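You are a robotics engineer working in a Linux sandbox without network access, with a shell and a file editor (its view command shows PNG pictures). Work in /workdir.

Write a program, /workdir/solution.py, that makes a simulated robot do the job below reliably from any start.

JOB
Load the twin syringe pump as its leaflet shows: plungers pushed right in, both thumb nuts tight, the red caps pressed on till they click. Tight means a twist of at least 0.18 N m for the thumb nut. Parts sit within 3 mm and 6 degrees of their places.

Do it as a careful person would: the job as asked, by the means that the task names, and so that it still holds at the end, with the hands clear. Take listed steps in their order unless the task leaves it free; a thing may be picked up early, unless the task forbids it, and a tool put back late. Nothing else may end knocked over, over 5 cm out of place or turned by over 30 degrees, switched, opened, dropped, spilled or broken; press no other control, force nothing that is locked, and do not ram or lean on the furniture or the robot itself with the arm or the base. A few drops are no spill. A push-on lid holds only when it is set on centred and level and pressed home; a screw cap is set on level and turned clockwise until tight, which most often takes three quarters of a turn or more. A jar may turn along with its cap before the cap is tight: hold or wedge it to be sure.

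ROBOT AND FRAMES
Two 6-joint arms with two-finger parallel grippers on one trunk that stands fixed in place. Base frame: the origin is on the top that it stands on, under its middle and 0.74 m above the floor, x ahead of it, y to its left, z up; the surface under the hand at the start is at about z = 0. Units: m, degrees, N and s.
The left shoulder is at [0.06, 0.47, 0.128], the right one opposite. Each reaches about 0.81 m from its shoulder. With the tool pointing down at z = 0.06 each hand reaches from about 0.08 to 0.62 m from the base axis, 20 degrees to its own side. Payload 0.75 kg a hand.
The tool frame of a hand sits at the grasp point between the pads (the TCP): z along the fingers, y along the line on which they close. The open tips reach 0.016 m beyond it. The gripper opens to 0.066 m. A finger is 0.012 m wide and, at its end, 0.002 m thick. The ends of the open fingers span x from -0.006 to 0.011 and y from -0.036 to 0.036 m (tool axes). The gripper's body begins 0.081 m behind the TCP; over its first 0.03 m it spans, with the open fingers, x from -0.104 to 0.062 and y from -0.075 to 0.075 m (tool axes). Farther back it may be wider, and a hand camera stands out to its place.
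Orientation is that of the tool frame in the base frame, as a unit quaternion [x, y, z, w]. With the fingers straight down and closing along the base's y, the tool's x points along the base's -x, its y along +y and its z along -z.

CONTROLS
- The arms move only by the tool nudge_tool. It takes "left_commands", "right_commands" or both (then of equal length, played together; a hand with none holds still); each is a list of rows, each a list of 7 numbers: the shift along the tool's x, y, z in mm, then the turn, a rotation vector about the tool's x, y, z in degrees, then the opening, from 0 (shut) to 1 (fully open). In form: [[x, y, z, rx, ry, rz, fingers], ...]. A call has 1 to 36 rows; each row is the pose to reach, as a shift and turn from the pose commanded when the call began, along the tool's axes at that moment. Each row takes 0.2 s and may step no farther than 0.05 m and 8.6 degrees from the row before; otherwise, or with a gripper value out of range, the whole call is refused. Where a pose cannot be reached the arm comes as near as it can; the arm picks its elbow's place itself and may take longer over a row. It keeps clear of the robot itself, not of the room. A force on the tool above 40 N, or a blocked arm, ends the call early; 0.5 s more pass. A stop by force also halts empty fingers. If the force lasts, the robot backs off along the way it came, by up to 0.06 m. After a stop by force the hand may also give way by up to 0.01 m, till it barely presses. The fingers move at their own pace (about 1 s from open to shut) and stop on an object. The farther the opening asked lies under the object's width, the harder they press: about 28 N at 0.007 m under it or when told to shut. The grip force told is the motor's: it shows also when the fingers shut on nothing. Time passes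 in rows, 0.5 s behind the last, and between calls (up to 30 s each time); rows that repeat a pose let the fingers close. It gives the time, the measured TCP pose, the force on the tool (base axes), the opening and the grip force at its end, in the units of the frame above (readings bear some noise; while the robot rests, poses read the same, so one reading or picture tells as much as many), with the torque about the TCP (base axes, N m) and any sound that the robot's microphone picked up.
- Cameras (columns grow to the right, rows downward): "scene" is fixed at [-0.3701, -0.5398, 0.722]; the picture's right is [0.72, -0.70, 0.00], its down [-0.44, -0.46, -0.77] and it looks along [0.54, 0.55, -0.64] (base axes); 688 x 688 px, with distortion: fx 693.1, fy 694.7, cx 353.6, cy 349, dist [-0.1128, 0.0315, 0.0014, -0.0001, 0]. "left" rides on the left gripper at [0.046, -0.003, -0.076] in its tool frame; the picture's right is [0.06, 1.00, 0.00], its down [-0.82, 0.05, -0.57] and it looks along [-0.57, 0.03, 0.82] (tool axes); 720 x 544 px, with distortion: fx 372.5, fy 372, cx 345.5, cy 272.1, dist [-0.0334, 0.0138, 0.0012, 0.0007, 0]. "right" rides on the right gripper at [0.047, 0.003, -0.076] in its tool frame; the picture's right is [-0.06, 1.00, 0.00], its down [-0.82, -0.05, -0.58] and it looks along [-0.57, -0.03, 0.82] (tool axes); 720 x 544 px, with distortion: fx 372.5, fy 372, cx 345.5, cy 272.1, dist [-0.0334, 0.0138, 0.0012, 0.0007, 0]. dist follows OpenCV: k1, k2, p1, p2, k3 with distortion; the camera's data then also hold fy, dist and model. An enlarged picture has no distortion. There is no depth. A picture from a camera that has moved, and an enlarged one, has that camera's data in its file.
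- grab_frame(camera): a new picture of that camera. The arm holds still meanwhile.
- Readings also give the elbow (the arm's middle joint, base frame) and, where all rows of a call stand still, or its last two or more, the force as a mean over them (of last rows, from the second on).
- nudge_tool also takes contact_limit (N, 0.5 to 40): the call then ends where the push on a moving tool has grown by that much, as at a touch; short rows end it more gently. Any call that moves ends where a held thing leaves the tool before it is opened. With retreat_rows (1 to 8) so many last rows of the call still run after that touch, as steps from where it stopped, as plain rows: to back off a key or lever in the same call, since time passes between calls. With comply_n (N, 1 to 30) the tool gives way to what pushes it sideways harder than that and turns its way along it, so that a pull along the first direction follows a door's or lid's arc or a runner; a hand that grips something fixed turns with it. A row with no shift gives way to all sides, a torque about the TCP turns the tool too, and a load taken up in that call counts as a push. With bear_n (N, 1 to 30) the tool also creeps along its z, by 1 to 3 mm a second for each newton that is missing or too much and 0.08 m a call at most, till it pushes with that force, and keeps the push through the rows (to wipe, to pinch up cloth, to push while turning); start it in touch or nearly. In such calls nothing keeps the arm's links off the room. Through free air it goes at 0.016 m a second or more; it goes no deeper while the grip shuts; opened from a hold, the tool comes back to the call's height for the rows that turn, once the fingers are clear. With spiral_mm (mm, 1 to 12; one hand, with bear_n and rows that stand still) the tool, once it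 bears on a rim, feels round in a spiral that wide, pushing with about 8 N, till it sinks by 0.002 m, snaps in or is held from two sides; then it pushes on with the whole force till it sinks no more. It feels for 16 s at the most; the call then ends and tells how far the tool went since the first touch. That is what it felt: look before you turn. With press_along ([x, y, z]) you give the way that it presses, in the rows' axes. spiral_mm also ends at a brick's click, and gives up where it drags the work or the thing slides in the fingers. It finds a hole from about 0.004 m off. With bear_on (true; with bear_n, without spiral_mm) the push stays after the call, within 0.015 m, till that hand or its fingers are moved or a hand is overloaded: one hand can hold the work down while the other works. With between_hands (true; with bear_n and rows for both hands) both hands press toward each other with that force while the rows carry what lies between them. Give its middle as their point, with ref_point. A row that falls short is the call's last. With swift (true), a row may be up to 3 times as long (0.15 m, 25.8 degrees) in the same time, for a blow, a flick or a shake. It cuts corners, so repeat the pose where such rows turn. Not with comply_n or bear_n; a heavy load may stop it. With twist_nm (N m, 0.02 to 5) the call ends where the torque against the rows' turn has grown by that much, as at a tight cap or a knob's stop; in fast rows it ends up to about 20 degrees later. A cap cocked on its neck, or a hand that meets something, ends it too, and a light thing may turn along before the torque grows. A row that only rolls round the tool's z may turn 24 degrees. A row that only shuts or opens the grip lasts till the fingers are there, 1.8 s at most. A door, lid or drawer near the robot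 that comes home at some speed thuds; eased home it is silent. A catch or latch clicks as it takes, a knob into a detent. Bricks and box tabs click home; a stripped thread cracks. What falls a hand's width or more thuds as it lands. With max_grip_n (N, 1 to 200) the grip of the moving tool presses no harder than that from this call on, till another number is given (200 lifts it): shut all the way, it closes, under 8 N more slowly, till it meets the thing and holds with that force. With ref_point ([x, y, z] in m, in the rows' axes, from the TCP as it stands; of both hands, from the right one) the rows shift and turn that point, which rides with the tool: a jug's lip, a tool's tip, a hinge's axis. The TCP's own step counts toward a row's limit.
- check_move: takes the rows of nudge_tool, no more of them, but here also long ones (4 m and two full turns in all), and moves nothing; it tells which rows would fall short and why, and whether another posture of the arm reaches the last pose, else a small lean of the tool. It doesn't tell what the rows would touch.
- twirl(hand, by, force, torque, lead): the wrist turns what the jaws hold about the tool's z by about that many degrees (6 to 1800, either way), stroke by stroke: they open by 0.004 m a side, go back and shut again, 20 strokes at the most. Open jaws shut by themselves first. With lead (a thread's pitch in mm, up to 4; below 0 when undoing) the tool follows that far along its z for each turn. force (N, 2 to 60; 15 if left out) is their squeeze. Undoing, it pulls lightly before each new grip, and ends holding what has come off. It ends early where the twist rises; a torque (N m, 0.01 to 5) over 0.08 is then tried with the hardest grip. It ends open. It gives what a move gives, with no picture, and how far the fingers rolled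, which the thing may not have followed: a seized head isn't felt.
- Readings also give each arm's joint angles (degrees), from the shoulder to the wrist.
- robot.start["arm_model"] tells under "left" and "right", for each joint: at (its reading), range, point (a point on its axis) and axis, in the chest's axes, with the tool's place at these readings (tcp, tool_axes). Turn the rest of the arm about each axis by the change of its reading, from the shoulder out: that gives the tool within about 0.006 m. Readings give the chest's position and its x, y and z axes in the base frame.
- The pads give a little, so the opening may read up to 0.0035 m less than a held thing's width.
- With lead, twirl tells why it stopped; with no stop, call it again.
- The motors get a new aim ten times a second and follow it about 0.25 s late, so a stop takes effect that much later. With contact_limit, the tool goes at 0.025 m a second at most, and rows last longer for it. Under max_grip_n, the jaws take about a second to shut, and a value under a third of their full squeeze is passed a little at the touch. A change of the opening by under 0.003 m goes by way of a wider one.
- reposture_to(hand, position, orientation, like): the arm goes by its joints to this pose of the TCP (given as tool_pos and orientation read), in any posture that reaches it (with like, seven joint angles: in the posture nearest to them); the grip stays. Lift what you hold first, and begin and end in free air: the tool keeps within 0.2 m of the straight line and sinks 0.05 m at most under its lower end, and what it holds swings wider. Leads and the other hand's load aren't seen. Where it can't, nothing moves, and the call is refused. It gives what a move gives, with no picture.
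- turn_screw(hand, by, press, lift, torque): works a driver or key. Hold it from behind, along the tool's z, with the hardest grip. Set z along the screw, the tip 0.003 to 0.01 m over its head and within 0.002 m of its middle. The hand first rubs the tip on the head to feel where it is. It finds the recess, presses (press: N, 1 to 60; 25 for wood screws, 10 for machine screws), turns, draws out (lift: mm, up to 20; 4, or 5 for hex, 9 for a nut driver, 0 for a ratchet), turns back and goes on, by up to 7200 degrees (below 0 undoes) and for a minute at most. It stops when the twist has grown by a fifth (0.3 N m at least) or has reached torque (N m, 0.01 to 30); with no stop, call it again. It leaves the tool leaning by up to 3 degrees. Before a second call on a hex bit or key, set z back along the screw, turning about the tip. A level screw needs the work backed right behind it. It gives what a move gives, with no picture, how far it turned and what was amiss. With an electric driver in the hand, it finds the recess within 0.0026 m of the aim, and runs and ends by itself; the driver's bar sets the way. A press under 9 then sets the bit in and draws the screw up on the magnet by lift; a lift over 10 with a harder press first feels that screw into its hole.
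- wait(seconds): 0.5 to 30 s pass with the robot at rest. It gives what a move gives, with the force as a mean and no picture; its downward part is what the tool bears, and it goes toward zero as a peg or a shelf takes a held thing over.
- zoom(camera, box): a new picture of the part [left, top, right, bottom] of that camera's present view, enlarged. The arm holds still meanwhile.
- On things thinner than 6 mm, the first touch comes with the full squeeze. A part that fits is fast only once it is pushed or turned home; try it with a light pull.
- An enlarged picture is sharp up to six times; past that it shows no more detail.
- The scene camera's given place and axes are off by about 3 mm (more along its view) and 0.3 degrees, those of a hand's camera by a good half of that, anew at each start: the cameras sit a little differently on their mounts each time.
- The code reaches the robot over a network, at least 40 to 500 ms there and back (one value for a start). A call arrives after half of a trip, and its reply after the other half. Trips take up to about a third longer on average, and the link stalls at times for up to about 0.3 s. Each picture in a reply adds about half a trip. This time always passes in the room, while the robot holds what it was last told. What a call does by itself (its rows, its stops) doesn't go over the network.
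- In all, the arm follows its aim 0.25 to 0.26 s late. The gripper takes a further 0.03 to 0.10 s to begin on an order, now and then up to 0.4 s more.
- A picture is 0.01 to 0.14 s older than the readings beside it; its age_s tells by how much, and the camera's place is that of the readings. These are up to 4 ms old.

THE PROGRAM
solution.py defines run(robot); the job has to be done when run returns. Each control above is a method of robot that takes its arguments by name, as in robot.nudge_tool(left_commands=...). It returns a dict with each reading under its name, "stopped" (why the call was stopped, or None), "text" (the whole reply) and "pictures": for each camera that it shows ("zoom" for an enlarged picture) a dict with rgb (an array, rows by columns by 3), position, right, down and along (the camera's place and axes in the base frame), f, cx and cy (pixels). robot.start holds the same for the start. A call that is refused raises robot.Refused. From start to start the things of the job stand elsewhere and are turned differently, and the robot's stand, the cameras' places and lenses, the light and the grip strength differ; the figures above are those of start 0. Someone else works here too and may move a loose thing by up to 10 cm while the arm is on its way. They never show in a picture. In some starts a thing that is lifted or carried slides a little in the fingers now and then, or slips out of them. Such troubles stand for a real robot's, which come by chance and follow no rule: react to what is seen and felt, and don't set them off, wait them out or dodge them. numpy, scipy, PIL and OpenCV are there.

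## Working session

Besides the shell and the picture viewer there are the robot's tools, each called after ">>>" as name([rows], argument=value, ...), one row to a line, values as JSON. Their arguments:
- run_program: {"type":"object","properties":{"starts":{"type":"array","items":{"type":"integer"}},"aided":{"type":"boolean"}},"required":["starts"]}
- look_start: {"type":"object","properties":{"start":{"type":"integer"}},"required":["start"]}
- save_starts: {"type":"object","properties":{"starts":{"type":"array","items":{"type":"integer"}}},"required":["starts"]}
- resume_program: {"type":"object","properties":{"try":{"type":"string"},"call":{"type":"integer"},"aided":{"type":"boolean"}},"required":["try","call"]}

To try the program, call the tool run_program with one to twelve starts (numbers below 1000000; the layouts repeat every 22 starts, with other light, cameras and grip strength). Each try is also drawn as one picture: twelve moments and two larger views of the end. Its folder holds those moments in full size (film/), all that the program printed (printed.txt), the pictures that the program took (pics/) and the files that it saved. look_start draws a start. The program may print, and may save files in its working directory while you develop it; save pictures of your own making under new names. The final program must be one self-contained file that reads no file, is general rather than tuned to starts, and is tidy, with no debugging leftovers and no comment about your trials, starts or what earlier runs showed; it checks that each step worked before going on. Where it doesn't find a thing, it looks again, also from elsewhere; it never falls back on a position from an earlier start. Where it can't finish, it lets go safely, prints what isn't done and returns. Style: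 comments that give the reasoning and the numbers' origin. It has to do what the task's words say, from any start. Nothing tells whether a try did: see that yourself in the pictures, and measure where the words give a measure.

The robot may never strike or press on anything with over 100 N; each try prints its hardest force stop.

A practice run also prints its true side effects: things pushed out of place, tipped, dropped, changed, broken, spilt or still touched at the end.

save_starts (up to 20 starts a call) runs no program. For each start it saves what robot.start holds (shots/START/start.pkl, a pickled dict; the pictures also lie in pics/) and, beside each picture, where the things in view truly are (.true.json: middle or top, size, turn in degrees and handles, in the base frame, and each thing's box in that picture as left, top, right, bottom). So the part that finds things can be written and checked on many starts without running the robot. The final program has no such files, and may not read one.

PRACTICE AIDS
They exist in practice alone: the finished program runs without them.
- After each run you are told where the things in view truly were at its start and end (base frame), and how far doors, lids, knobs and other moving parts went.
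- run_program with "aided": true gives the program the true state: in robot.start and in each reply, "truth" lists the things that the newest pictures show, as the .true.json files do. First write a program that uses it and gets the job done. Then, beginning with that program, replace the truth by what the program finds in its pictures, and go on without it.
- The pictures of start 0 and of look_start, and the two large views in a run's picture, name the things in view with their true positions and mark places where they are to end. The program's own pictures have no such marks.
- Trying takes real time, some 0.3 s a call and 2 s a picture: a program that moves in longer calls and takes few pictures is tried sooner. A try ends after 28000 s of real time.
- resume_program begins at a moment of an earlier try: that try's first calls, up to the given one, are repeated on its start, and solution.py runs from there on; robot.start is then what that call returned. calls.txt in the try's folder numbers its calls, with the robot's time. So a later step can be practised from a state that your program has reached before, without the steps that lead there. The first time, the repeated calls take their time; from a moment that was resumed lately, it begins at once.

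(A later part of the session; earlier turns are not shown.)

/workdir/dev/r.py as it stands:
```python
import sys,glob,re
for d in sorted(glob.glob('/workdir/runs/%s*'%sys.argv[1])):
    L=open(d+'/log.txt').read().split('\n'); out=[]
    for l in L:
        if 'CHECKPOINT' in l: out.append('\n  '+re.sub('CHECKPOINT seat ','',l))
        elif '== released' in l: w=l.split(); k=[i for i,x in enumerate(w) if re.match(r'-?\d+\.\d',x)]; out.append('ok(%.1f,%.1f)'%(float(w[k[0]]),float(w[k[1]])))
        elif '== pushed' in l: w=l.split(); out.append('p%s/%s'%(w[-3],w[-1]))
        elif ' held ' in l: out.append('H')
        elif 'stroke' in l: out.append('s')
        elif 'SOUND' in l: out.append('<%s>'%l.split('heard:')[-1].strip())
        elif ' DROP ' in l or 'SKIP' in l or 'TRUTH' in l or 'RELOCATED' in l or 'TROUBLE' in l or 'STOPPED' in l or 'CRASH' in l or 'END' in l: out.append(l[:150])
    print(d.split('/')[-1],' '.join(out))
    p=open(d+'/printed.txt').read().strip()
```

>>> run_program(starts=[24,26,27,44,45,51,54,48], aided=true)

```text
start 24: the program ran to its end; ended at 1508 s after 862 calls; force stops 0; side effects: none; picture: runs/041_start24/film.png
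truly, at the start (base frame, m): syringe pump middle [0.18, 0.12, 0.056], turned -90.0 degrees; syringe barrel middle [0.112, -0.102, 0.029], turned -97.0 degrees; plunger middle [0.217, -0.109, 0.029], turned -101.0 degrees; syringe barrel middle [0.162, -0.104, 0.029], turned -95.0 degrees; plunger middle [0.267, -0.11, 0.029], turned -79.0 degrees; clamp bar middle [0.012, -0.29, 0.005], turned -138.0 degrees; pusher yoke middle [0.345, -0.249, 0.017], turned 30.0 degrees; tip cap middle [0.108, -0.213, 0.029], turned -2.0 degrees; thumb nut middle [0.213, -0.217, 0.017], turned 88.0 degrees; tip cap middle [0.153, -0.215, 0.029], turned -2.0 degrees; thumb nut middle [0.314, -0.16, 0.007], turned -81.0 degrees; red collection tube middle [0.355, -0.552, 0.043], turned -90.0 degrees; green collection tube middle [0.399, -0.552, 0.043], turned -90.0 degrees; blue collection tube middle [0.311, -0.552, 0.043], turned -90.0 degrees; vacuum gauge middle [0.449, -0.552, 0.03], turned -90.0 degrees; parts board middle [0.189, -0.196, 0.013], turned -92.0 degrees
truly, at the end (base frame, m): syringe pump middle [0.18, 0.119, 0.056], turned -90.0 degrees; syringe barrel middle [0.214, 0.162, 0.082], turned -100.0 degrees; plunger middle [0.146, 0.132, 0.081], turned -92.0 degrees; syringe barrel middle [0.146, 0.163, 0.082], turned -97.0 degrees; plunger middle [0.214, 0.131, 0.081], turned -93.0 degrees; clamp bar middle [0.18, 0.131, 0.096], turned -91.0 degrees; pusher yoke middle [0.18, 0.06, 0.083], turned -90.0 degrees; tip cap middle [0.214, 0.215, 0.082], turned 0.0 degrees; thumb nut middle [0.18, 0.053, 0.108], turned 135.0 degrees; tip cap middle [0.146, 0.216, 0.082], turned -1.0 degrees; thumb nut middle [0.18, 0.131, 0.107], turned -81.0 degrees; blue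 collection tube middle [0.311, -0.552, 0.043], turned -90.0 degrees; red collection tube middle [0.355, -0.552, 0.043], turned -90.0 degrees; yellow collection tube middle [0.267, -0.552, 0.043], turned -90.0 degrees; extraction cartridge middle [0.313, -0.599, 0.043], turned -90.0 degrees; extraction cartridge middle [0.355, -0.598, 0.043], turned -90.0 degrees

start 26: the program ran to its end; ended at 1730 s after 875 calls; force stops 0; side effects: none; picture: runs/041_start26/film.png
truly, at the start (base frame, m): syringe pump middle [0.18, 0.12, 0.056], turned -90.0 degrees; syringe barrel middle [0.08, -0.114, 0.029], turned -95.0 degrees; plunger middle [0.185, -0.117, 0.029], turned -107.0 degrees; syringe barrel middle [0.13, -0.114, 0.029], turned -94.0 degrees; plunger middle [0.235, -0.117, 0.029], turned -89.0 degrees; clamp bar middle [0.012, -0.285, 0.01], turned 122.0 degrees; pusher yoke middle [0.145, -0.325, 0.027], turned 165.0 degrees; tip cap middle [0.08, -0.225, 0.029], turned 0.0 degrees; thumb nut middle [0.185, -0.225, 0.017], turned 90.0 degrees; tip cap middle [0.125, -0.225, 0.029], turned 0.0 degrees; thumb nut middle [0.316, -0.311, 0.007], turned 150.0 degrees; green collection tube middle [0.399, -0.552, 0.043], turned -90.0 degrees; red collection tube middle [0.355, -0.552, 0.043], turned -90.0 degrees; vacuum gauge middle [0.449, -0.552, 0.03], turned -90.0 degrees; extraction cartridge middle [0.399, -0.6, 0.043], turned -90.0 degrees; blue collection tube middle [0.311, -0.552, 0.043], turned -90.0 degrees
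truly, at the end (base frame, m): syringe pump middle [0.18, 0.12, 0.056], turned -90.0 degrees; syringe barrel middle [0.214, 0.164, 0.082], turned -89.0 degrees; plunger middle [0.146, 0.133, 0.081], turned -92.0 degrees; syringe barrel middle [0.146, 0.164, 0.082], turned -98.0 degrees; plunger middle [0.214, 0.133, 0.081], turned -179.0 degrees; clamp bar middle [0.181, 0.132, 0.096], turned -90.0 degrees; pusher yoke middle [0.179, 0.062, 0.083], turned -90.0 degrees; tip cap middle [0.214, 0.216, 0.082], turned -1.0 degrees; thumb nut middle [0.18, 0.132, 0.107], turned 7.0 degrees; tip cap middle [0.146, 0.217, 0.082], turned 0.0 degrees; thumb nut middle [0.18, 0.054, 0.108], turned 149.0 degrees; blue collection tube middle [0.311, -0.552, 0.043], turned -90.0 degrees; red collection tube middle [0.355, -0.552, 0.043], turned -90.0 degrees; yellow collection tube middle [0.267, -0.552, 0.043], turned -90.0 degrees; extraction cartridge middle [0.313, -0.599, 0.043], turned -90.0 degrees; extraction cartridge middle [0.355, -0.598, 0.043], turned -90.0 degrees
trying again: the fingers do not get round the plunger
trying again: the yoke sits in the hand so that it cannot go to its place

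start 27: the program ran to its end; ended at 1272 s after 861 calls; force stops 0; side effects: none; picture: runs/041_start27/film.png
truly, at the start (base frame, m): syringe pump middle [0.18, 0.22, 0.056], turned -90.0 degrees; syringe barrel middle [0.09, -0.001, 0.029], turned -96.0 degrees; plunger middle [0.195, -0.005, 0.029], turned -102.0 degrees; syringe barrel middle [0.14, -0.001, 0.029], turned -94.0 degrees; plunger middle [0.245, -0.005, 0.029], turned -86.0 degrees; clamp bar middle [0.086, -0.185, 0.015], turned -47.0 degrees; pusher yoke middle [0.214, -0.33, 0.017], turned 66.0 degrees; tip cap middle [0.089, -0.113, 0.029], turned 0.0 degrees; thumb nut middle [0.194, -0.113, 0.017], turned 90.0 degrees; tip cap middle [0.134, -0.113, 0.029], turned 0.0 degrees; thumb nut middle [0.331, -0.102, 0.007], turned -61.0 degrees; syringe pump leaflet middle [0.467, 0.109, 0.133], turned -90.0 degrees; parts board middle [0.169, -0.093, 0.013], turned -90.0 degrees; blue collection tube middle [0.311, -0.452, 0.043], turned -90.0 degrees; red collection tube middle [0.355, -0.452, 0.043], turned -90.0 degrees; yellow collection tube middle [0.267, -0.452, 0.043], turned -90.0 degrees
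truly, at the end (base frame, m): syringe pump middle [0.178, 0.225, 0.056], turned -91.0 degrees; syringe barrel middle [0.213, 0.268, 0.082], turned -125.0 degrees; plunger middle [0.144, 0.238, 0.081], turned -92.0 degrees; syringe barrel middle [0.145, 0.27, 0.082], turned -94.0 degrees; plunger middle [0.212, 0.237, 0.081], turned -100.0 degrees; clamp bar middle [0.179, 0.236, 0.096], turned 89.0 degrees; pusher yoke middle [0.178, 0.167, 0.083], turned -91.0 degrees; tip cap middle [0.213, 0.321, 0.082], turned -2.0 degrees; thumb nut middle [0.178, 0.237, 0.107], turned 64.0 degrees; tip cap middle [0.145, 0.323, 0.082], turned -1.0 degrees; thumb nut middle [0.178, 0.159, 0.108], turned -84.0 degrees; extraction cartridge middle [0.313, -0.499, 0.043], turned -90.0 degrees; extraction cartridge middle [0.355, -0.498, 0.043], turned -90.0 degrees; extraction cartridge middle [0.269, -0.499, 0.043], turned -90.0 degrees; blue collection tube middle [0.311, -0.452, 0.043], turned -90.0 degrees; extraction cartridge middle [0.399, -0.5, 0.043], turned -90.0 degrees

start 44: the program ran to its end; ended at 1519 s after 907 calls; force stops 0; side effects: none; picture: runs/041_start44/film.png
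truly, at the start (base frame, m): syringe pump middle [0.18, 0.12, 0.056], turned -90.0 degrees; syringe barrel middle [0.08, -0.114, 0.029], turned -95.0 degrees; plunger middle [0.185, -0.117, 0.029], turned -94.0 degrees; syringe barrel middle [0.13, -0.114, 0.029], turned -94.0 degrees; plunger middle [0.235, -0.117, 0.029], turned -78.0 degrees; clamp bar middle [-0.011, -0.247, 0.005], turned -135.0 degrees; pusher yoke middle [0.332, -0.216, 0.017], turned 94.0 degrees; tip cap middle [0.08, -0.225, 0.029], turned 0.0 degrees; thumb nut middle [0.161, -0.234, 0.017], turned -99.0 degrees; tip cap middle [0.125, -0.225, 0.029], turned 0.0 degrees; thumb nut middle [0.256, -0.271, 0.017], turned 79.0 degrees; syringe pump leaflet middle [0.445, 0.084, 0.133], turned -98.0 degrees; parts board middle [0.16, -0.205, 0.013], turned -90.0 degrees; blue collection tube middle [0.311, -0.552, 0.043], turned -90.0 degrees; red collection tube middle [0.355, -0.552, 0.043], turned -90.0 degrees; yellow collection tube middle [0.267, -0.552, 0.043], turned -90.0 degrees
truly, at the end (base frame, m): syringe pump middle [0.18, 0.12, 0.056], turned -90.0 degrees; syringe barrel middle [0.214, 0.164, 0.082], turned -94.0 degrees; plunger middle [0.146, 0.133, 0.081], turned -92.0 degrees; syringe barrel middle [0.146, 0.164, 0.082], turned -98.0 degrees; plunger middle [0.214, 0.133, 0.081], turned -91.0 degrees; clamp bar middle [0.181, 0.132, 0.096], turned -90.0 degrees; pusher yoke middle [0.181, 0.062, 0.083], turned -90.0 degrees; tip cap middle [0.214, 0.217, 0.082], turned 0.0 degrees; thumb nut middle [0.18, 0.132, 0.107], turned 170.0 degrees; tip cap middle [0.146, 0.217, 0.082], turned -1.0 degrees; thumb nut middle [0.18, 0.054, 0.108], turned 82.0 degrees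; blue collection tube middle [0.311, -0.552, 0.043], turned -90.0 degrees; red collection tube middle [0.355, -0.552, 0.043], turned -90.0 degrees; extraction cartridge middle [0.313, -0.599, 0.043], turned -90.0 degrees; extraction cartridge middle [0.355, -0.598, 0.043], turned -90.0 degrees; yellow collection tube middle [0.267, -0.552, 0.043], turned -90.0 degrees
trying again: the fingers have not closed on the yoke

start 45: the program ran to its end; ended at 1361 s after 878 calls; force stops 0; side effects: none; picture: runs/041_start45/film.png
truly, at the start (base frame, m): syringe pump middle [0.18, 0.12, 0.056], turned -90.0 degrees; syringe barrel middle [0.08, -0.114, 0.029], turned -96.0 degrees; plunger middle [0.185, -0.117, 0.029], turned -102.0 degrees; syringe barrel middle [0.13, -0.114, 0.029], turned -94.0 degrees; plunger middle [0.235, -0.117, 0.029], turned -87.0 degrees; clamp bar middle [0.065, -0.335, 0.015], turned 134.0 degrees; pusher yoke middle [0.221, -0.421, 0.017], turned 69.0 degrees; tip cap middle [0.08, -0.225, 0.029], turned 0.0 degrees; thumb nut middle [0.168, -0.226, 0.017], turned -76.0 degrees; tip cap middle [0.125, -0.225, 0.029], turned 0.0 degrees; thumb nut middle [0.326, -0.27, 0.007], turned 10.0 degrees; green collection tube middle [0.399, -0.552, 0.043], turned -90.0 degrees; red collection tube middle [0.355, -0.552, 0.043], turned -90.0 degrees; vacuum gauge middle [0.449, -0.552, 0.03], turned -90.0 degrees; extraction cartridge middle [0.399, -0.6, 0.043], turned -90.0 degrees; extraction cartridge middle [0.355, -0.598, 0.043], turned -90.0 degrees
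truly, at the end (base frame, m): syringe pump middle [0.179, 0.117, 0.056], turned -91.0 degrees; syringe barrel middle [0.214, 0.16, 0.082], turned -99.0 degrees; plunger middle [0.146, 0.13, 0.081], turned -91.0 degrees; syringe barrel middle [0.146, 0.161, 0.082], turned -92.0 degrees; plunger middle [0.214, 0.129, 0.081], turned -93.0 degrees; clamp bar middle [0.18, 0.129, 0.096], turned 90.0 degrees; pusher yoke middle [0.179, 0.059, 0.083], turned -91.0 degrees; tip cap middle [0.215, 0.213, 0.082], turned -1.0 degrees; thumb nut middle [0.18, 0.129, 0.107], turned -68.0 degrees; tip cap middle [0.147, 0.214, 0.082], turned -1.0 degrees; thumb nut middle [0.179, 0.051, 0.108], turned -52.0 degrees; blue collection tube middle [0.311, -0.552, 0.043], turned -90.0 degrees; red collection tube middle [0.355, -0.552, 0.043], turned -90.0 degrees; yellow collection tube middle [0.267, -0.552, 0.043], turned -90.0 degrees; extraction cartridge middle [0.313, -0.599, 0.043], turned -90.0 degrees; extraction cartridge middle [0.355, -0.598, 0.043], turned -90.0 degrees

start 51: the program ran to its end; ended at 1581 s after 750 calls; force stops 0; side effects: none; picture: runs/041_start51/film.png
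truly, at the start (base frame, m): syringe pump middle [0.18, 0.12, 0.056], turned -90.0 degrees; syringe barrel middle [0.08, -0.114, 0.029], turned -95.0 degrees; plunger middle [0.185, -0.116, 0.029], turned -94.0 degrees; syringe barrel middle [0.13, -0.113, 0.029], turned -93.0 degrees; plunger middle [0.235, -0.116, 0.029], turned -77.0 degrees; clamp bar middle [-0.01, -0.246, 0.005], turned -59.0 degrees; pusher yoke middle [0.33, -0.188, 0.017], turned 88.0 degrees; tip cap middle [0.08, -0.225, 0.029], turned 0.0 degrees; thumb nut middle [0.185, -0.225, 0.017], turned 90.0 degrees; tip cap middle [0.125, -0.225, 0.029], turned 0.0 degrees; thumb nut middle [0.259, -0.26, 0.017], turned 108.0 degrees; syringe pump leaflet middle [0.436, 0.156, 0.133], turned -90.0 degrees; red collection tube middle [0.355, -0.552, 0.043], turned -90.0 degrees; green collection tube middle [0.399, -0.552, 0.043], turned -90.0 degrees; blue collection tube middle [0.311, -0.552, 0.043], turned -90.0 degrees; vacuum gauge middle [0.449, -0.552, 0.03], turned -90.0 degrees
truly, at the end (base frame, m): syringe pump middle [0.18, 0.12, 0.056], turned -90.0 degrees; syringe barrel middle [0.214, 0.164, 0.082], turned -180.0 degrees; plunger middle [0.146, 0.133, 0.081], turned -90.0 degrees; syringe barrel middle [0.146, 0.164, 0.082], turned -91.0 degrees; plunger middle [0.214, 0.133, 0.081], turned -1.0 degrees; clamp bar middle [0.18, 0.132, 0.096], turned 90.0 degrees; pusher yoke middle [0.18, 0.062, 0.083], turned -91.0 degrees; tip cap middle [0.08, -0.224, 0.029], turned 0.0 degrees; thumb nut middle [0.278, 0.054, 0.007], turned 131.0 degrees; tip cap middle [0.125, -0.224, 0.029], turned 0.0 degrees; thumb nut middle [0.18, 0.132, 0.107], turned 106.0 degrees; blue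 collection tube middle [0.311, -0.552, 0.043], turned -90.0 degrees; red collection tube middle [0.355, -0.552, 0.043], turned -90.0 degrees; yellow collection tube middle [0.267, -0.552, 0.043], turned -90.0 degrees; extraction cartridge middle [0.313, -0.599, 0.043], turned -90.0 degrees; extraction cartridge middle [0.355, -0.598, 0.043], turned -90.0 degrees
trying again: the picture does not show the thumb nut as expected
trying again: the fingers do not get round the plunger
trying again: the fingers do not get round the plunger
trying again: the fingers do not get round the plunger
trying again: no hand can take the thumb nut as it lies
trying again: no hand can take the thumb nut as it lies
trying again: no hand can take the thumb nut as it lies
trying again: no hand can take the thumb nut as it lies
trying again: no hand can take the thumb nut as it lies
trying again: no hand can take the thumb nut as it lies
giving up: no hand can take the thumb nut as it lies
not done: thumb nut
not done: cap
not done: cap

start 54: the program ran to its end; ended at 1249 s after 823 calls; force stops 1, the hardest at 40 N; side effects: none; picture: runs/041_start54/film.png
truly, at the start (base frame, m): syringe pump middle [0.18, 0.12, 0.056], turned -90.0 degrees; syringe barrel middle [0.08, -0.114, 0.029], turned -94.0 degrees; plunger middle [0.185, -0.117, 0.029], turned -83.0 degrees; syringe barrel middle [0.13, -0.114, 0.029], turned -93.0 degrees; plunger middle [0.235, -0.117, 0.029], turned -71.0 degrees; clamp bar middle [0.085, -0.292, 0.015], turned 85.0 degrees; pusher yoke middle [0.232, -0.339, 0.027], turned -38.0 degrees; tip cap middle [0.08, -0.225, 0.029], turned 0.0 degrees; thumb nut middle [0.185, -0.225, 0.017], turned 90.0 degrees; tip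 cap middle [0.125, -0.225, 0.029], turned 0.0 degrees; thumb nut middle [0.308, -0.246, 0.007], turned -35.0 degrees; blue collection tube middle [0.311, -0.552, 0.043], turned -90.0 degrees; extraction cartridge middle [0.313, -0.599, 0.043], turned -90.0 degrees; red collection tube middle [0.355, -0.552, 0.043], turned -90.0 degrees; extraction cartridge middle [0.355, -0.598, 0.043], turned -90.0 degrees; yellow collection tube middle [0.267, -0.552, 0.043], turned -90.0 degrees
truly, at the end (base frame, m): syringe pump middle [0.18, 0.119, 0.056], turned -90.0 degrees; syringe barrel middle [0.214, 0.162, 0.082], turned -93.0 degrees; plunger middle [0.146, 0.132, 0.081], turned -91.0 degrees; syringe barrel middle [0.146, 0.163, 0.082], turned -91.0 degrees; plunger middle [0.214, 0.131, 0.081], turned -91.0 degrees; clamp bar middle [0.18, 0.13, 0.096], turned 90.0 degrees; pusher yoke middle [0.18, 0.061, 0.083], turned -91.0 degrees; tip cap middle [0.214, 0.215, 0.082], turned 180.0 degrees; thumb nut middle [0.18, 0.131, 0.107], turned 89.0 degrees; tip cap middle [0.146, 0.216, 0.082], turned 0.0 degrees; thumb nut middle [0.18, 0.053, 0.108], turned -25.0 degrees; blue collection tube middle [0.311, -0.552, 0.043], turned -90.0 degrees; red collection tube middle [0.355, -0.552, 0.043], turned -90.0 degrees; extraction cartridge middle [0.313, -0.599, 0.043], turned -90.0 degrees; yellow collection tube middle [0.267, -0.552, 0.043], turned -90.0 degrees; extraction cartridge middle [0.355, -0.598, 0.043], turned -90.0 degrees
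trying again: the picture does not show the clamp bar as expected

start 48: the program ran to its end; ended at 1200 s after 787 calls; force stops 0; side effects: none; picture: runs/041_start48/film.png
truly, at the start (base frame, m): syringe pump middle [0.18, 0.12, 0.056], turned -90.0 degrees; syringe barrel middle [0.08, -0.114, 0.029], turned -95.0 degrees; plunger middle [0.185, -0.117, 0.029], turned -107.0 degrees; syringe barrel middle [0.13, -0.114, 0.029], turned -94.0 degrees; plunger middle [0.235, -0.117, 0.029], turned -89.0 degrees; clamp bar middle [0.012, -0.285, 0.01], turned 122.0 degrees; pusher yoke middle [0.145, -0.325, 0.027], turned 165.0 degrees; tip cap middle [0.08, -0.225, 0.029], turned 0.0 degrees; thumb nut middle [0.185, -0.225, 0.017], turned 90.0 degrees; tip cap middle [0.125, -0.225, 0.029], turned 0.0 degrees; thumb nut middle [0.316, -0.311, 0.007], turned 150.0 degrees; green collection tube middle [0.399, -0.552, 0.043], turned -90.0 degrees; red collection tube middle [0.355, -0.552, 0.043], turned -90.0 degrees; vacuum gauge middle [0.449, -0.552, 0.03], turned -90.0 degrees; extraction cartridge middle [0.399, -0.6, 0.043], turned -90.0 degrees; blue collection tube middle [0.311, -0.552, 0.043], turned -90.0 degrees
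truly, at the end (base frame, m): syringe pump middle [0.18, 0.12, 0.056], turned -90.0 degrees; syringe barrel middle [0.214, 0.164, 0.082], turned -86.0 degrees; plunger middle [0.146, 0.132, 0.081], turned -92.0 degrees; syringe barrel middle [0.146, 0.164, 0.082], turned -96.0 degrees; plunger middle [0.214, 0.132, 0.081], turned -89.0 degrees; clamp bar middle [0.18, 0.132, 0.096], turned -90.0 degrees; pusher yoke middle [0.179, 0.062, 0.083], turned -91.0 degrees; tip cap middle [0.214, 0.217, 0.082], turned -1.0 degrees; thumb nut middle [0.18, 0.132, 0.107], turned 82.0 degrees; tip cap middle [0.146, 0.217, 0.082], turned -4.0 degrees; thumb nut middle [0.18, 0.054, 0.108], turned 160.0 degrees; blue collection tube middle [0.311, -0.552, 0.043], turned -90.0 degrees; red collection tube middle [0.355, -0.552, 0.043], turned -90.0 degrees; yellow collection tube middle [0.267, -0.552, 0.043], turned -90.0 degrees; extraction cartridge middle [0.313, -0.599, 0.043], turned -90.0 degrees; extraction cartridge middle [0.355, -0.598, 0.043], turned -90.0 degrees
```

```bash
cd /workdir && python dev/r.py 041 | cut -c1-420
```

```text
041_start24 
  [35] 0 barrel H p-0.1/0.8 ok(0.5,0.3) 
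  [73] 1 barrel H p0.2/0.6 ok(0.5,0.2) 
  [113] 2 clamp bar H H p-0.0/0.7 ok(1.0,0.6) 
  [177] 3 thumb nut H H p-2.0/0.7 s s s s s s s s ok(-6.5,0.3) 
  [384] 4 plunger H p29.5/1.3 p-0.6/1.9 ok(-0.2,1.6) 
  [432] 5 plunger H p30.8/1.1 p-0.0/1.0 ok(0.1,1.3) 
  [489] 6 yoke H p1.5/0.7 ok(0.3,0.3) 
  [530] 7 thumb nut H p-0.8/0.5 s s s s s s s s s s ok(-5.8,0.4) 
  [740] 8 cap H H <snap> ok(-0.7,1.7) 
  [803] 9 cap H H <snap> ok(-0.9,1.4) [862] END
041_start26 
  [31] 0 barrel H p-0.3/0.7 ok(-0.8,0.6) 
  [73] 1 barrel H p0.1/0.6 ok(-0.1,0.6) 
  [113] 2 clamp bar H H p0.2/0.7 ok(1.1,0.4) 
  [192] 3 thumb nut H H p-1.0/0.2 s s s s s s s s ok(-6.2,0.4) 
  [394] 4 plunger H p29.8/1.7 p-1.3/2.5 ok(-0.8,1.9) 
  [449] 5 plunger [466] TROUBLE the fingers do not get round the plunger  
  [466] 5 plunger H p28.2/0.7 p-0.3/0.9 ok(-0.2,1.0) 
  [522] 6 yoke H [535] TROUBLE the yoke sits in the hand so that it cannot go to its place  
  [535] 6 yoke H p1.2/0.6 ok(0.1,0.9) 
  [591] 7 thumb nut H p-0.6/0.6 s s s s s s s s ok(-5.0,0.5) 
  [755] 8 cap H H <snap> ok(-0.3,1.6) 
  [817] 9 cap H H <snap> ok(-0.7,1.3) [875] END
041_start27 
  [37] 0 barrel H p-1.0/0.3 ok(-1.4,0.2) 
  [72] 1 barrel H p-0.7/0.9 ok(-1.4,0.9) 
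  [103] 2 clamp bar H H p0.3/0.7 ok(0.9,0.6) 
  [177] 3 thumb nut H H p-1.6/0.4 s s s s s s s s ok(-6.4,0.3) 
  [393] 4 plunger H p29.3/1.4 p-0.9/0.6 ok(-0.2,0.7) 
  [468] 5 plunger H p27.0/1.5 p0.4/0.7 ok(0.7,1.2) 
  [529] 6 yoke H H p1.2/0.4 ok(0.3,0.5) 
  [600] 7 thumb nut H H p-1.0/0.2 s s s s s s s s ok(-5.6,0.4) 
  [786] 8 cap H <snap> ok(-0.4,1.6) 
  [823] 9 cap H <snap> ok(-1.5,1.7) [861] END
041_start44 
  [28] 0 barrel H p-0.2/0.7 ok(-0.3,0.5) 
  [69] 1 barrel H p0.1/0.0 ok(-0.4,0.2) 
  [109] 2 clamp bar H H p7.6/2.3 p8.0/3.5 p0.1/0.4 ok(1.3,0.6) 
  [209] 3 thumb nut H H p-1.7/0.5 s s s s s s s s ok(-6.1,0.3) 
  [415] 4 plunger H p28.2/1.1 p-0.6/0.9 ok(-0.4,0.9) 
  [465] 5 plunger H p26.4/0.7 p-0.7/0.5 ok(-0.1,0.2) 
  [522] 6 yoke [538] TROUBLE the fingers have not closed on the yoke  
  [538] 6 yoke H H p1.7/0.5 ok(0.6,0.4) 
  [614] 7 thumb nut H p-0.1/0.4 s s s s s s s s s ok(-5.3,0.5) 
  [781] 8 cap H H <snap> ok(-0.5,1.7) 
  [840] 9 cap H H <snap> ok(-0.5,1.7) [907] END
041_start45 
  [24] 0 barrel H p-0.4/0.9 ok(0.1,0.5) 
  [79] 1 barrel H p0.1/0.7 ok(0.3,0.3) 
  [122] 2 clamp bar H H p0.1/0.2 ok(1.0,0.3) 
  [207] 3 thumb nut H H p-1.1/0.3 s s s s s s s s ok(-6.0,0.2) 
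  [418] 4 plunger H p28.0/0.7 p0.1/1.2 ok(0.4,1.1) 
  [477] 5 plunger H p29.4/0.8 p0.1/1.0 ok(0.5,0.8) 
  [527] 6 yoke H p3.4/1.0 p1.1/1.1 ok(-0.1,0.8) 
  [593] 7 thumb nut H p-1.0/0.8 s s s s s s s s ok(-5.4,0.5) 
  [755] 8 cap H H <snap> ok(-0.8,1.4) 
  [811] 9 cap H H <snap> ok(-1.0,1.1) [878] END
041_start48 
  [31] 0 barrel H p-0.1/0.6 ok(0.1,0.2) 
  [71] 1 barrel H p0.3/0.4 ok(0.9,0.0) 
  [114] 2 clamp bar H H p0.4/0.8 ok(1.5,0.6) 
  [180] 3 thumb nut H H p-1.6/0.4 s s s s s s s s ok(-6.6,0.4) 
  [383] 4 plunger H p29.0/1.6 p-0.1/0.5 ok(0.8,0.2) 
  [432] 5 plunger H p30.0/0.8 p-0.5/1.3 ok(0.2,1.3) 
  [482] 6 yoke H p2.3/0.3 ok(0.0,0.6) 
  [517] 7 thumb nut H p-0.2/0.2 s s s s s s s s ok(-5.2,0.6) 
  [672] 8 cap H H <snap> ok(-0.7,2.0) 
  [723] 9 cap H H <snap> ok(-0.7,1.7) [787] END
041_start51 
  [47] 0 barrel H p-0.2/0.8 ok(0.2,0.5) 
  [91] 1 barrel H p0.5/0.7 ok(1.0,0.3) 
  [132] 2 clamp bar H H p0.4/0.6 ok(0.9,0.6) 
  [200] 3 thumb nut H [248] TROUBLE the picture does not show the thumb nut as expected  
  [248] 3 thumb nut H H p-1.8/0.7 s s s s s s s s ok(-6.7,0.4) 
  [475] 4 plunger [493] TROUBLE the fingers do not get round the plunger  
  [493] 4 plunger [517] TROUBLE the fingers do not get round the plunger  
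  [517] 4 plunger H p29.4/1.2 p-0.1/0.8 ok(-0.0,1.0) 
  [574] 5 plunger [591] TROUBLE the fingers do not get round the plunger  
  [591] 5 plunger H p29.0/0.2 p-0.1/1.2 ok(0.1,1.3) 
  [649] 6 yoke H p1.9/0.7 ok(-0.2,0.4) 
  [693] 7 thumb nut [693] TROUBLE no hand can take the thumb nut as it lies  
  [693] 7 thumb nut [703] TROUBLE no hand can take the thumb nut as it lies  
  [703] 7 thumb nut [712] TROUBLE no hand can take the thumb nut as it lies  
  [712] 7 thumb nut [721] TROUBLE no hand can take the thumb nut as it lies  
  [721] 7 thumb nut [730] TROUBLE no hand can take the thumb nut as it lies  
  [730] 7 thumb nut [739] TROUBLE no hand can take the thumb nut as it lies  
  [739] 7 thumb nut [748] TROUBLE no hand can take the thumb nut as it lies  [750] END
041_start54 
  [20] 0 barrel H p-0.4/0.8 ok(0.2,0.4) 
  [65] 1 barrel H p0.1/0.6 ok(0.3,0.4) 
  [103] 2 clamp bar [107] TROUBLE the picture does not show the clamp bar as expected  
  [107] 2 clamp bar H H p0.4/0.4 ok(0.6,0.2) 
  [196] 3 thumb nut H H p-1.6/0.7 s s s s s s s s ok(-6.2,0.2) 
  [391] 4 plunger H p30.5/1.0 p-0.9/3.7 ok(-0.3,2.7) 
  [448] 5 plunger H p29.6/1.1 [496] STOPPED nudge_tool stopped in row 4 (right hand): the force on the tool passed its limit at 40 N (the readings are from after the stop); the com p-0.3/2.9 ok(0.3,1.7) 
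  [500] 6 yoke H p5.1/1.1 p1.1/1.1 ok(0.5,0.9) 
  [549] 7 thumb nut H p-0.2/0.1 s s s s s s s s s ok(-5.0,0.8) 
  [715] 8 cap H H <snap> ok(-0.7,1.5) 
  [764] 9 cap H H <snap> ok(-1.2,1.5) [823] END
```

View /workdir/runs/041_start51/film.png

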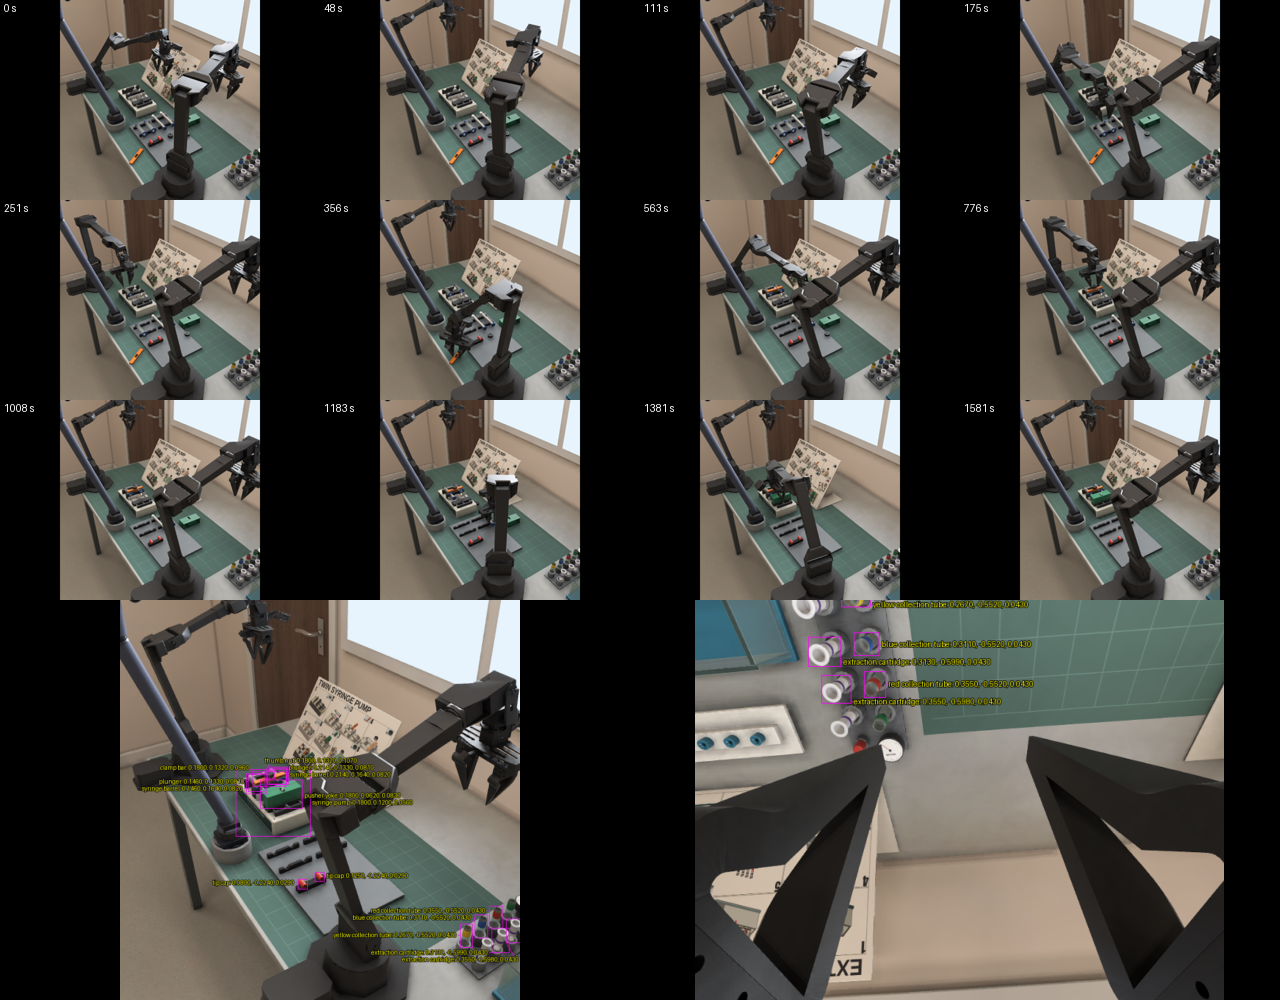

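```bash
cd /workdir && sed -n '/^\[200\]/,/^\[275\]/p' runs/041_start51/log.txt | cut -c1-190 | grep -v "guess.*support 0.[0-4]" | head -90; sed -n '/^\[693\]/,/^\[703\]/p' runs/041_start51/log.txt | cut -c1-190 | grep -v "guess.*support 0.[0-4]"| head -40
```

```text
[200] look left pump 0.86/387 board 0.33/84 clamp 0.98/87 | pump 0.87/379 clamp 0.98/87 cam [-0.3 -0.2 -0.5  0.  -0.  -0.1] 1.6s
[200]   == released clamp bar 0.9034662304523502 0.633337564408741 []
[200] CHECKPOINT seat 3 thumb nut
[200] plan thumb nut cost 3.4 right grip 0 gape 17 [265. -20.   0.   0.   0.   1.]
[204]    hub 0.95 0.02
[204]    ground thumb nut [ 0.2 -0.1] 0.2 doubt 0 up [ 0.  -0.2 57.3]
[204] look right pump 0.00/0 board 0.86/216 thumb 0.81/58 | board 0.85/218 thumb 0.81/58 cam [-0.7  0.6 -0.6 -0.1 -0.1 -0.1] 0.4s
[207]    hub 0.93 0.03
[207]    ground thumb nut [ 0.4 -0.2] 0.6 doubt 0 up [ 0.  -0.3 57.3]
[207] look right board 0.89/151 thumb 0.83/71 cam [-0.6  0.5 -0.1  0.2 -0.1 -0.1] 0.2s
[209]    hub 0.90 0.04
[209]    ground thumb nut [ 0.4 -0.2] 0.9 doubt 0 up [-0.  -0.4 57.3]
[209] look right board 0.84/112 thumb 0.82/81 cam [-0.4  0.  -0.2  0.  -0.   0.1] 0.3s
[214]    hub 0.90 0.04
[214] look right pump 0.00/0 board 0.85/214 thumb 0.84/53 | board 0.85/213 thumb 0.84/53 cam [ 0.8 -0.7  0.3 -0.2 -0.  -0. ] 0.6s
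[214] held [-0.8 -0.  20.5] 0.0243 32.7
[216]    hub 0.90 0.08
[216] look right pump 0.96/43 board 0.91/56 thumb 0.81/53 cam [-0.2  0.3 -0.8  0.1 -0.2 -0.2] 0.1s
[219]    push left 17.1 borne -0.1 [-0.6 -0.2  0. ] [0.3 0.3 0.1] F [0.9 1.9 3.1]
[220]    push left 14.0 borne -0.4 [-0.2  0.4  0. ] [0.4 0.2 0.1] F [-0.3  0.6  4. ]
[221]    push left 10.5 borne -0.2 [-0.7 -0.4  0. ] [0.4 0.3 0.1] F [0.9 0.7 3.8]
[222]    push left 6.7 borne 1.7 [-0.7 -0.2  0. ] [ 0.4  0.3 -0.1] F [1.6 1.8 9.6]
[223]    push left 6.6 borne 5.3 [-0.6 -0.1  0. ] [ 0.5  0.3 -0.1] F [ 1.2  0.4 13.6]
[224]    push left 6.6 borne 6.6 [-0.6 -0.   0. ] [ 0.5  0.3 -0.1] F [ 1.2 -1.7 14.5]
[228]    hub 0.95 0.03
[228]    ground thumb nut [1.1 0.5] -0.4 doubt 0 up [-0.4 -0.1 57.3]
[228] look right pump 0.92/55 board 0.88/65 thumb 0.74/64 cam [ 0.3  0.7  0.6  0.1  0.  -0. ] 0.3s
[228] plan thumb nut cost 0.1 left grip 0 gape 17 False
[233]    hub 0.95 0.03
[233]    ground thumb nut [0.4 0.3] -2.5 doubt 0 up [-0.3 -0.1 57.3]
[233] look left pump 0.98/65 board 0.57/111 thumb 0.74/61 cam [-4.6 -0.7  4.4  0.7  1.9  1.1] 1.4s
[241]    hub 0.93 0.04
[241]    ground thumb nut [0.  0.1] -2.6 doubt 0 up [-0.  -0.1 57.3]
[241] look left pump 0.97/88 board 0.57/93 thumb 0.76/67 cam [ 1.   1.2 -1.1  0.4  0.2 -0.4] 0.8s
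[248] look left pump 0.01/2 board 0.56/59 thumb 0.03/82 | board 0.56/59 thumb 0.03/82 | board 0.56/59 cam [ 2.2 -1.   0.6  0.2  0.3 -0.1] 1.9s
[248] TROUBLE the picture does not show the thumb nut as expected 
[248] CHECKPOINT seat 3 thumb nut
[251] look scene pump 0.81/131 board 0.61/223 cam [-0.1  0.7 -0.3  0.   0.  -0. ] 0.6s
[254] look right pump 0.90/232 board 0.85/144 cam [ 0.7 -0.5 -0.4 -0.2  0.1  0. ] 0.1s
[254]    guess thumb nut colour 0.94 support 0.88/20 [273.8  53.3   7. ] 34 up [ 0.   0.  57.3]
[254]    guess thumb nut colour 0.94 support 0.84/21 [274.1  53.3   7. ] -172 up [ 0.   0.  57.3]
[254]    guess thumb nut colour 0.91 support 0.85/23 [274.6  53.1   7. ] -68 up [ 0.   0.  57.3]
[254]    guess thumb nut colour 0.87 support 0.67/25 [273.5  48.9  13. ] 163 up [ 0.  57.3  0. ]
[254]    guess thumb nut colour 0.87 support 0.66/20 [274.9  53.1  13. ] -28 up [ 0.  57.3  0. ]
[254]    guess thumb nut colour 0.86 support 0.65/21 [271.8  52.9  13. ] 16 up [ 0.  57.3  0. ]
[254]    guess thumb nut colour 0.60 support 0.61/25 [272.9  55.4  11.4] -11 up [  0.   21.9 -52.9]
[254]    guess thumb nut colour 0.59 support 0.59/17 [272.8  50.3  14.7] 84 up [ 0.  52.9 21.9]
[254]    guess thumb nut colour 0.58 support 0.54/21 [271.7  51.5  14.7] 60 up [  0.   52.9 -21.9]
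[254]    guess thumb nut colour 0.57 support 0.56/21 [276.4  50.2  14.7] -89 up [  0.   52.9 -21.9]
[254]    guess thumb nut colour 0.57 support 0.60/17 [273.   50.3  14.1] -164 up [ 0.  40.5 40.5]
[254]    guess thumb nut colour 0.56 support 0.54/15 [273.6  56.   14.7] 2 up [  0.   52.9 -21.9]
[254]    guess thumb nut colour 0.56 support 0.64/22 [275.   50.   14.7] -79 up [ 0.  52.9 21.9]
[254]    guess thumb nut colour 0.56 support 0.63/25 [273.6  52.8  11.4] 63 up [  0.   21.9 -52.9]
[254]    guess thumb nut colour 0.94 support 0.53/18 [176.8 132.5 114. ] 0 up [ 0.  -0.1 57.3]
[254]    ground thumb nut [ 0.4 -0.3] -0.6 doubt 0 up [ 0.  -0.  57.3]
[257] look right pump 0.88/280 cam [ 0.2  0.4  0.5  0.  -0.1 -0.1] 0.2s
[257]    hub 0.94 0.02
[257]    ground thumb nut [ 0.1 -0.1] -0.1 doubt 0 up [ 0.  -0.1 57.3]
[257] look right thumb 0.76/36 cam [ 0. -0. -0. -0. -0. -0.] 0.4s
[257] plan thumb nut cost 3.5 right grip 0 gape 17 [265. -20.   0.   0.   0.   1.]
[260]    hub 0.95 0.02
[260]    ground thumb nut [-0.1 -0.1] 0.5 doubt 0 up [-0.1 -0.  57.3]
[260] look right board 0.94/55 thumb 0.81/55 cam [-0.3  0.6 -0.2 -0.1 -0.2  0.2] 0.2s
[262]    hub 0.93 0.04
[262]    ground thumb nut [ 0.1 -0.1] 0.4 doubt 0 up [ 0.  -0.1 57.3]
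[262] look right board 0.94/57 thumb 0.82/68 cam [-0.6 -0.1 -0.2 -0.1 -0.1  0.1] 0.2s
[267]    hub 0.90 0.06
[267]    ground thumb nut [ 0.2 -0.2] 0.4 doubt 0 up [ 0.  -0.2 57.3]
[267] look right board 0.89/54 thumb 0.79/80 cam [-0.3 -0.2  0.1 -0.1 -0.   0. ] 0.2s
[270]    hub 0.89 0.08
[270] look right board 0.95/40 thumb 0.77/55 cam [ 0.2 -0.1 -0.1  0.   0.1  0. ] 0.1s
[270] held [ 0.2 -0.1 19.5] 0.0246 33.1
[272]    hub 0.90 0.09
[272] look right pump 0.96/43 board 0.91/60 thumb 0.76/52 cam [-0.5  0.3 -0.8  0.2 -0.1 -0.1] 0.1s
[275]    push left 11.3 borne -1.6 [-1. -1.  0.] [-0.3  0.3  0.1] F [-0.2 -1.6  2.8]
[693] look right pump 0.84/284 board 0.69/122 yoke 0.94/136 cam [-0.4 -0.2  0.8 -0.1  0.2  0. ] 0.3s
[693]   == released yoke -0.17032768062905448 0.39864508787814584 []
[693] CHECKPOINT seat 7 thumb nut
[693] TROUBLE no hand can take the thumb nut as it lies 
[693] CHECKPOINT seat 7 thumb nut
[697] look scene pump 0.81/109 board 0.62/244 cam [-0.   0.1  0.   0.   0.  -0. ] 0.6s
[700] look left pump 0.85/151 board 0.74/146 cam [ 1.  -0.6 -1.  -0.3 -0.3 -0.2] 0.3s
[700]    guess thumb nut colour 0.95 support 0.77/27 [273.6  53.7   7. ] -116 up [ 0.   0.  57.3]
[700]    guess thumb nut colour 0.94 support 0.77/27 [273.5  53.7   7. ] 134 up [ 0.   0.  57.3]
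[700]    guess thumb nut colour 0.94 support 0.75/26 [273.6  54.3   7. ] 20 up [ 0.   0.  57.3]
[700]    guess thumb nut colour 0.86 support 0.53/23 [272.3  56.3  13. ] -13 up [ 0.  57.3  0. ]
[700]    guess thumb nut colour 0.85 support 0.63/32 [274.   53.3   7. ] 50 up [  0.    0.  -57.3]
[700]    guess thumb nut colour 0.60 support 0.56/24 [273.1  56.1  14.1] 60 up [ 0.  40.5 40.5]
[700]    guess thumb nut colour 0.60 support 0.57/24 [275.2  55.1  14.7] -98 up [ 0.  52.9 21.9]
[700]    guess thumb nut colour 0.60 support 0.55/24 [272.   53.8  14.7] 155 up [ 0.  52.9 21.9]
[700]    guess thumb nut colour 0.59 support 0.54/29 [275.   53.   11.4] 158 up [  0.   21.9 -52.9]
[700]    guess thumb nut colour 0.59 support 0.52/30 [273.4  56.9  14.7] 30 up [  0.   52.9 -21.9]
[700]    guess thumb nut colour 0.59 support 0.55/29 [275.1  55.1  11.4] -105 up [  0.   21.9 -52.9]
[700]    guess thumb nut colour 0.95 support 0.76/26 [274.4  54.3   7. ] -67 up [ 0.  -0.1 57.3]
[700]    ground thumb nut [-0.2  0.4] 0.7 doubt 0 up [-0.  -0.  57.3]
[703] look left pump 0.88/229 board 0.73/283 cam [ 0.5 -1.6 -1.8 -0.2 -0.1 -0.1] 0.3s
```

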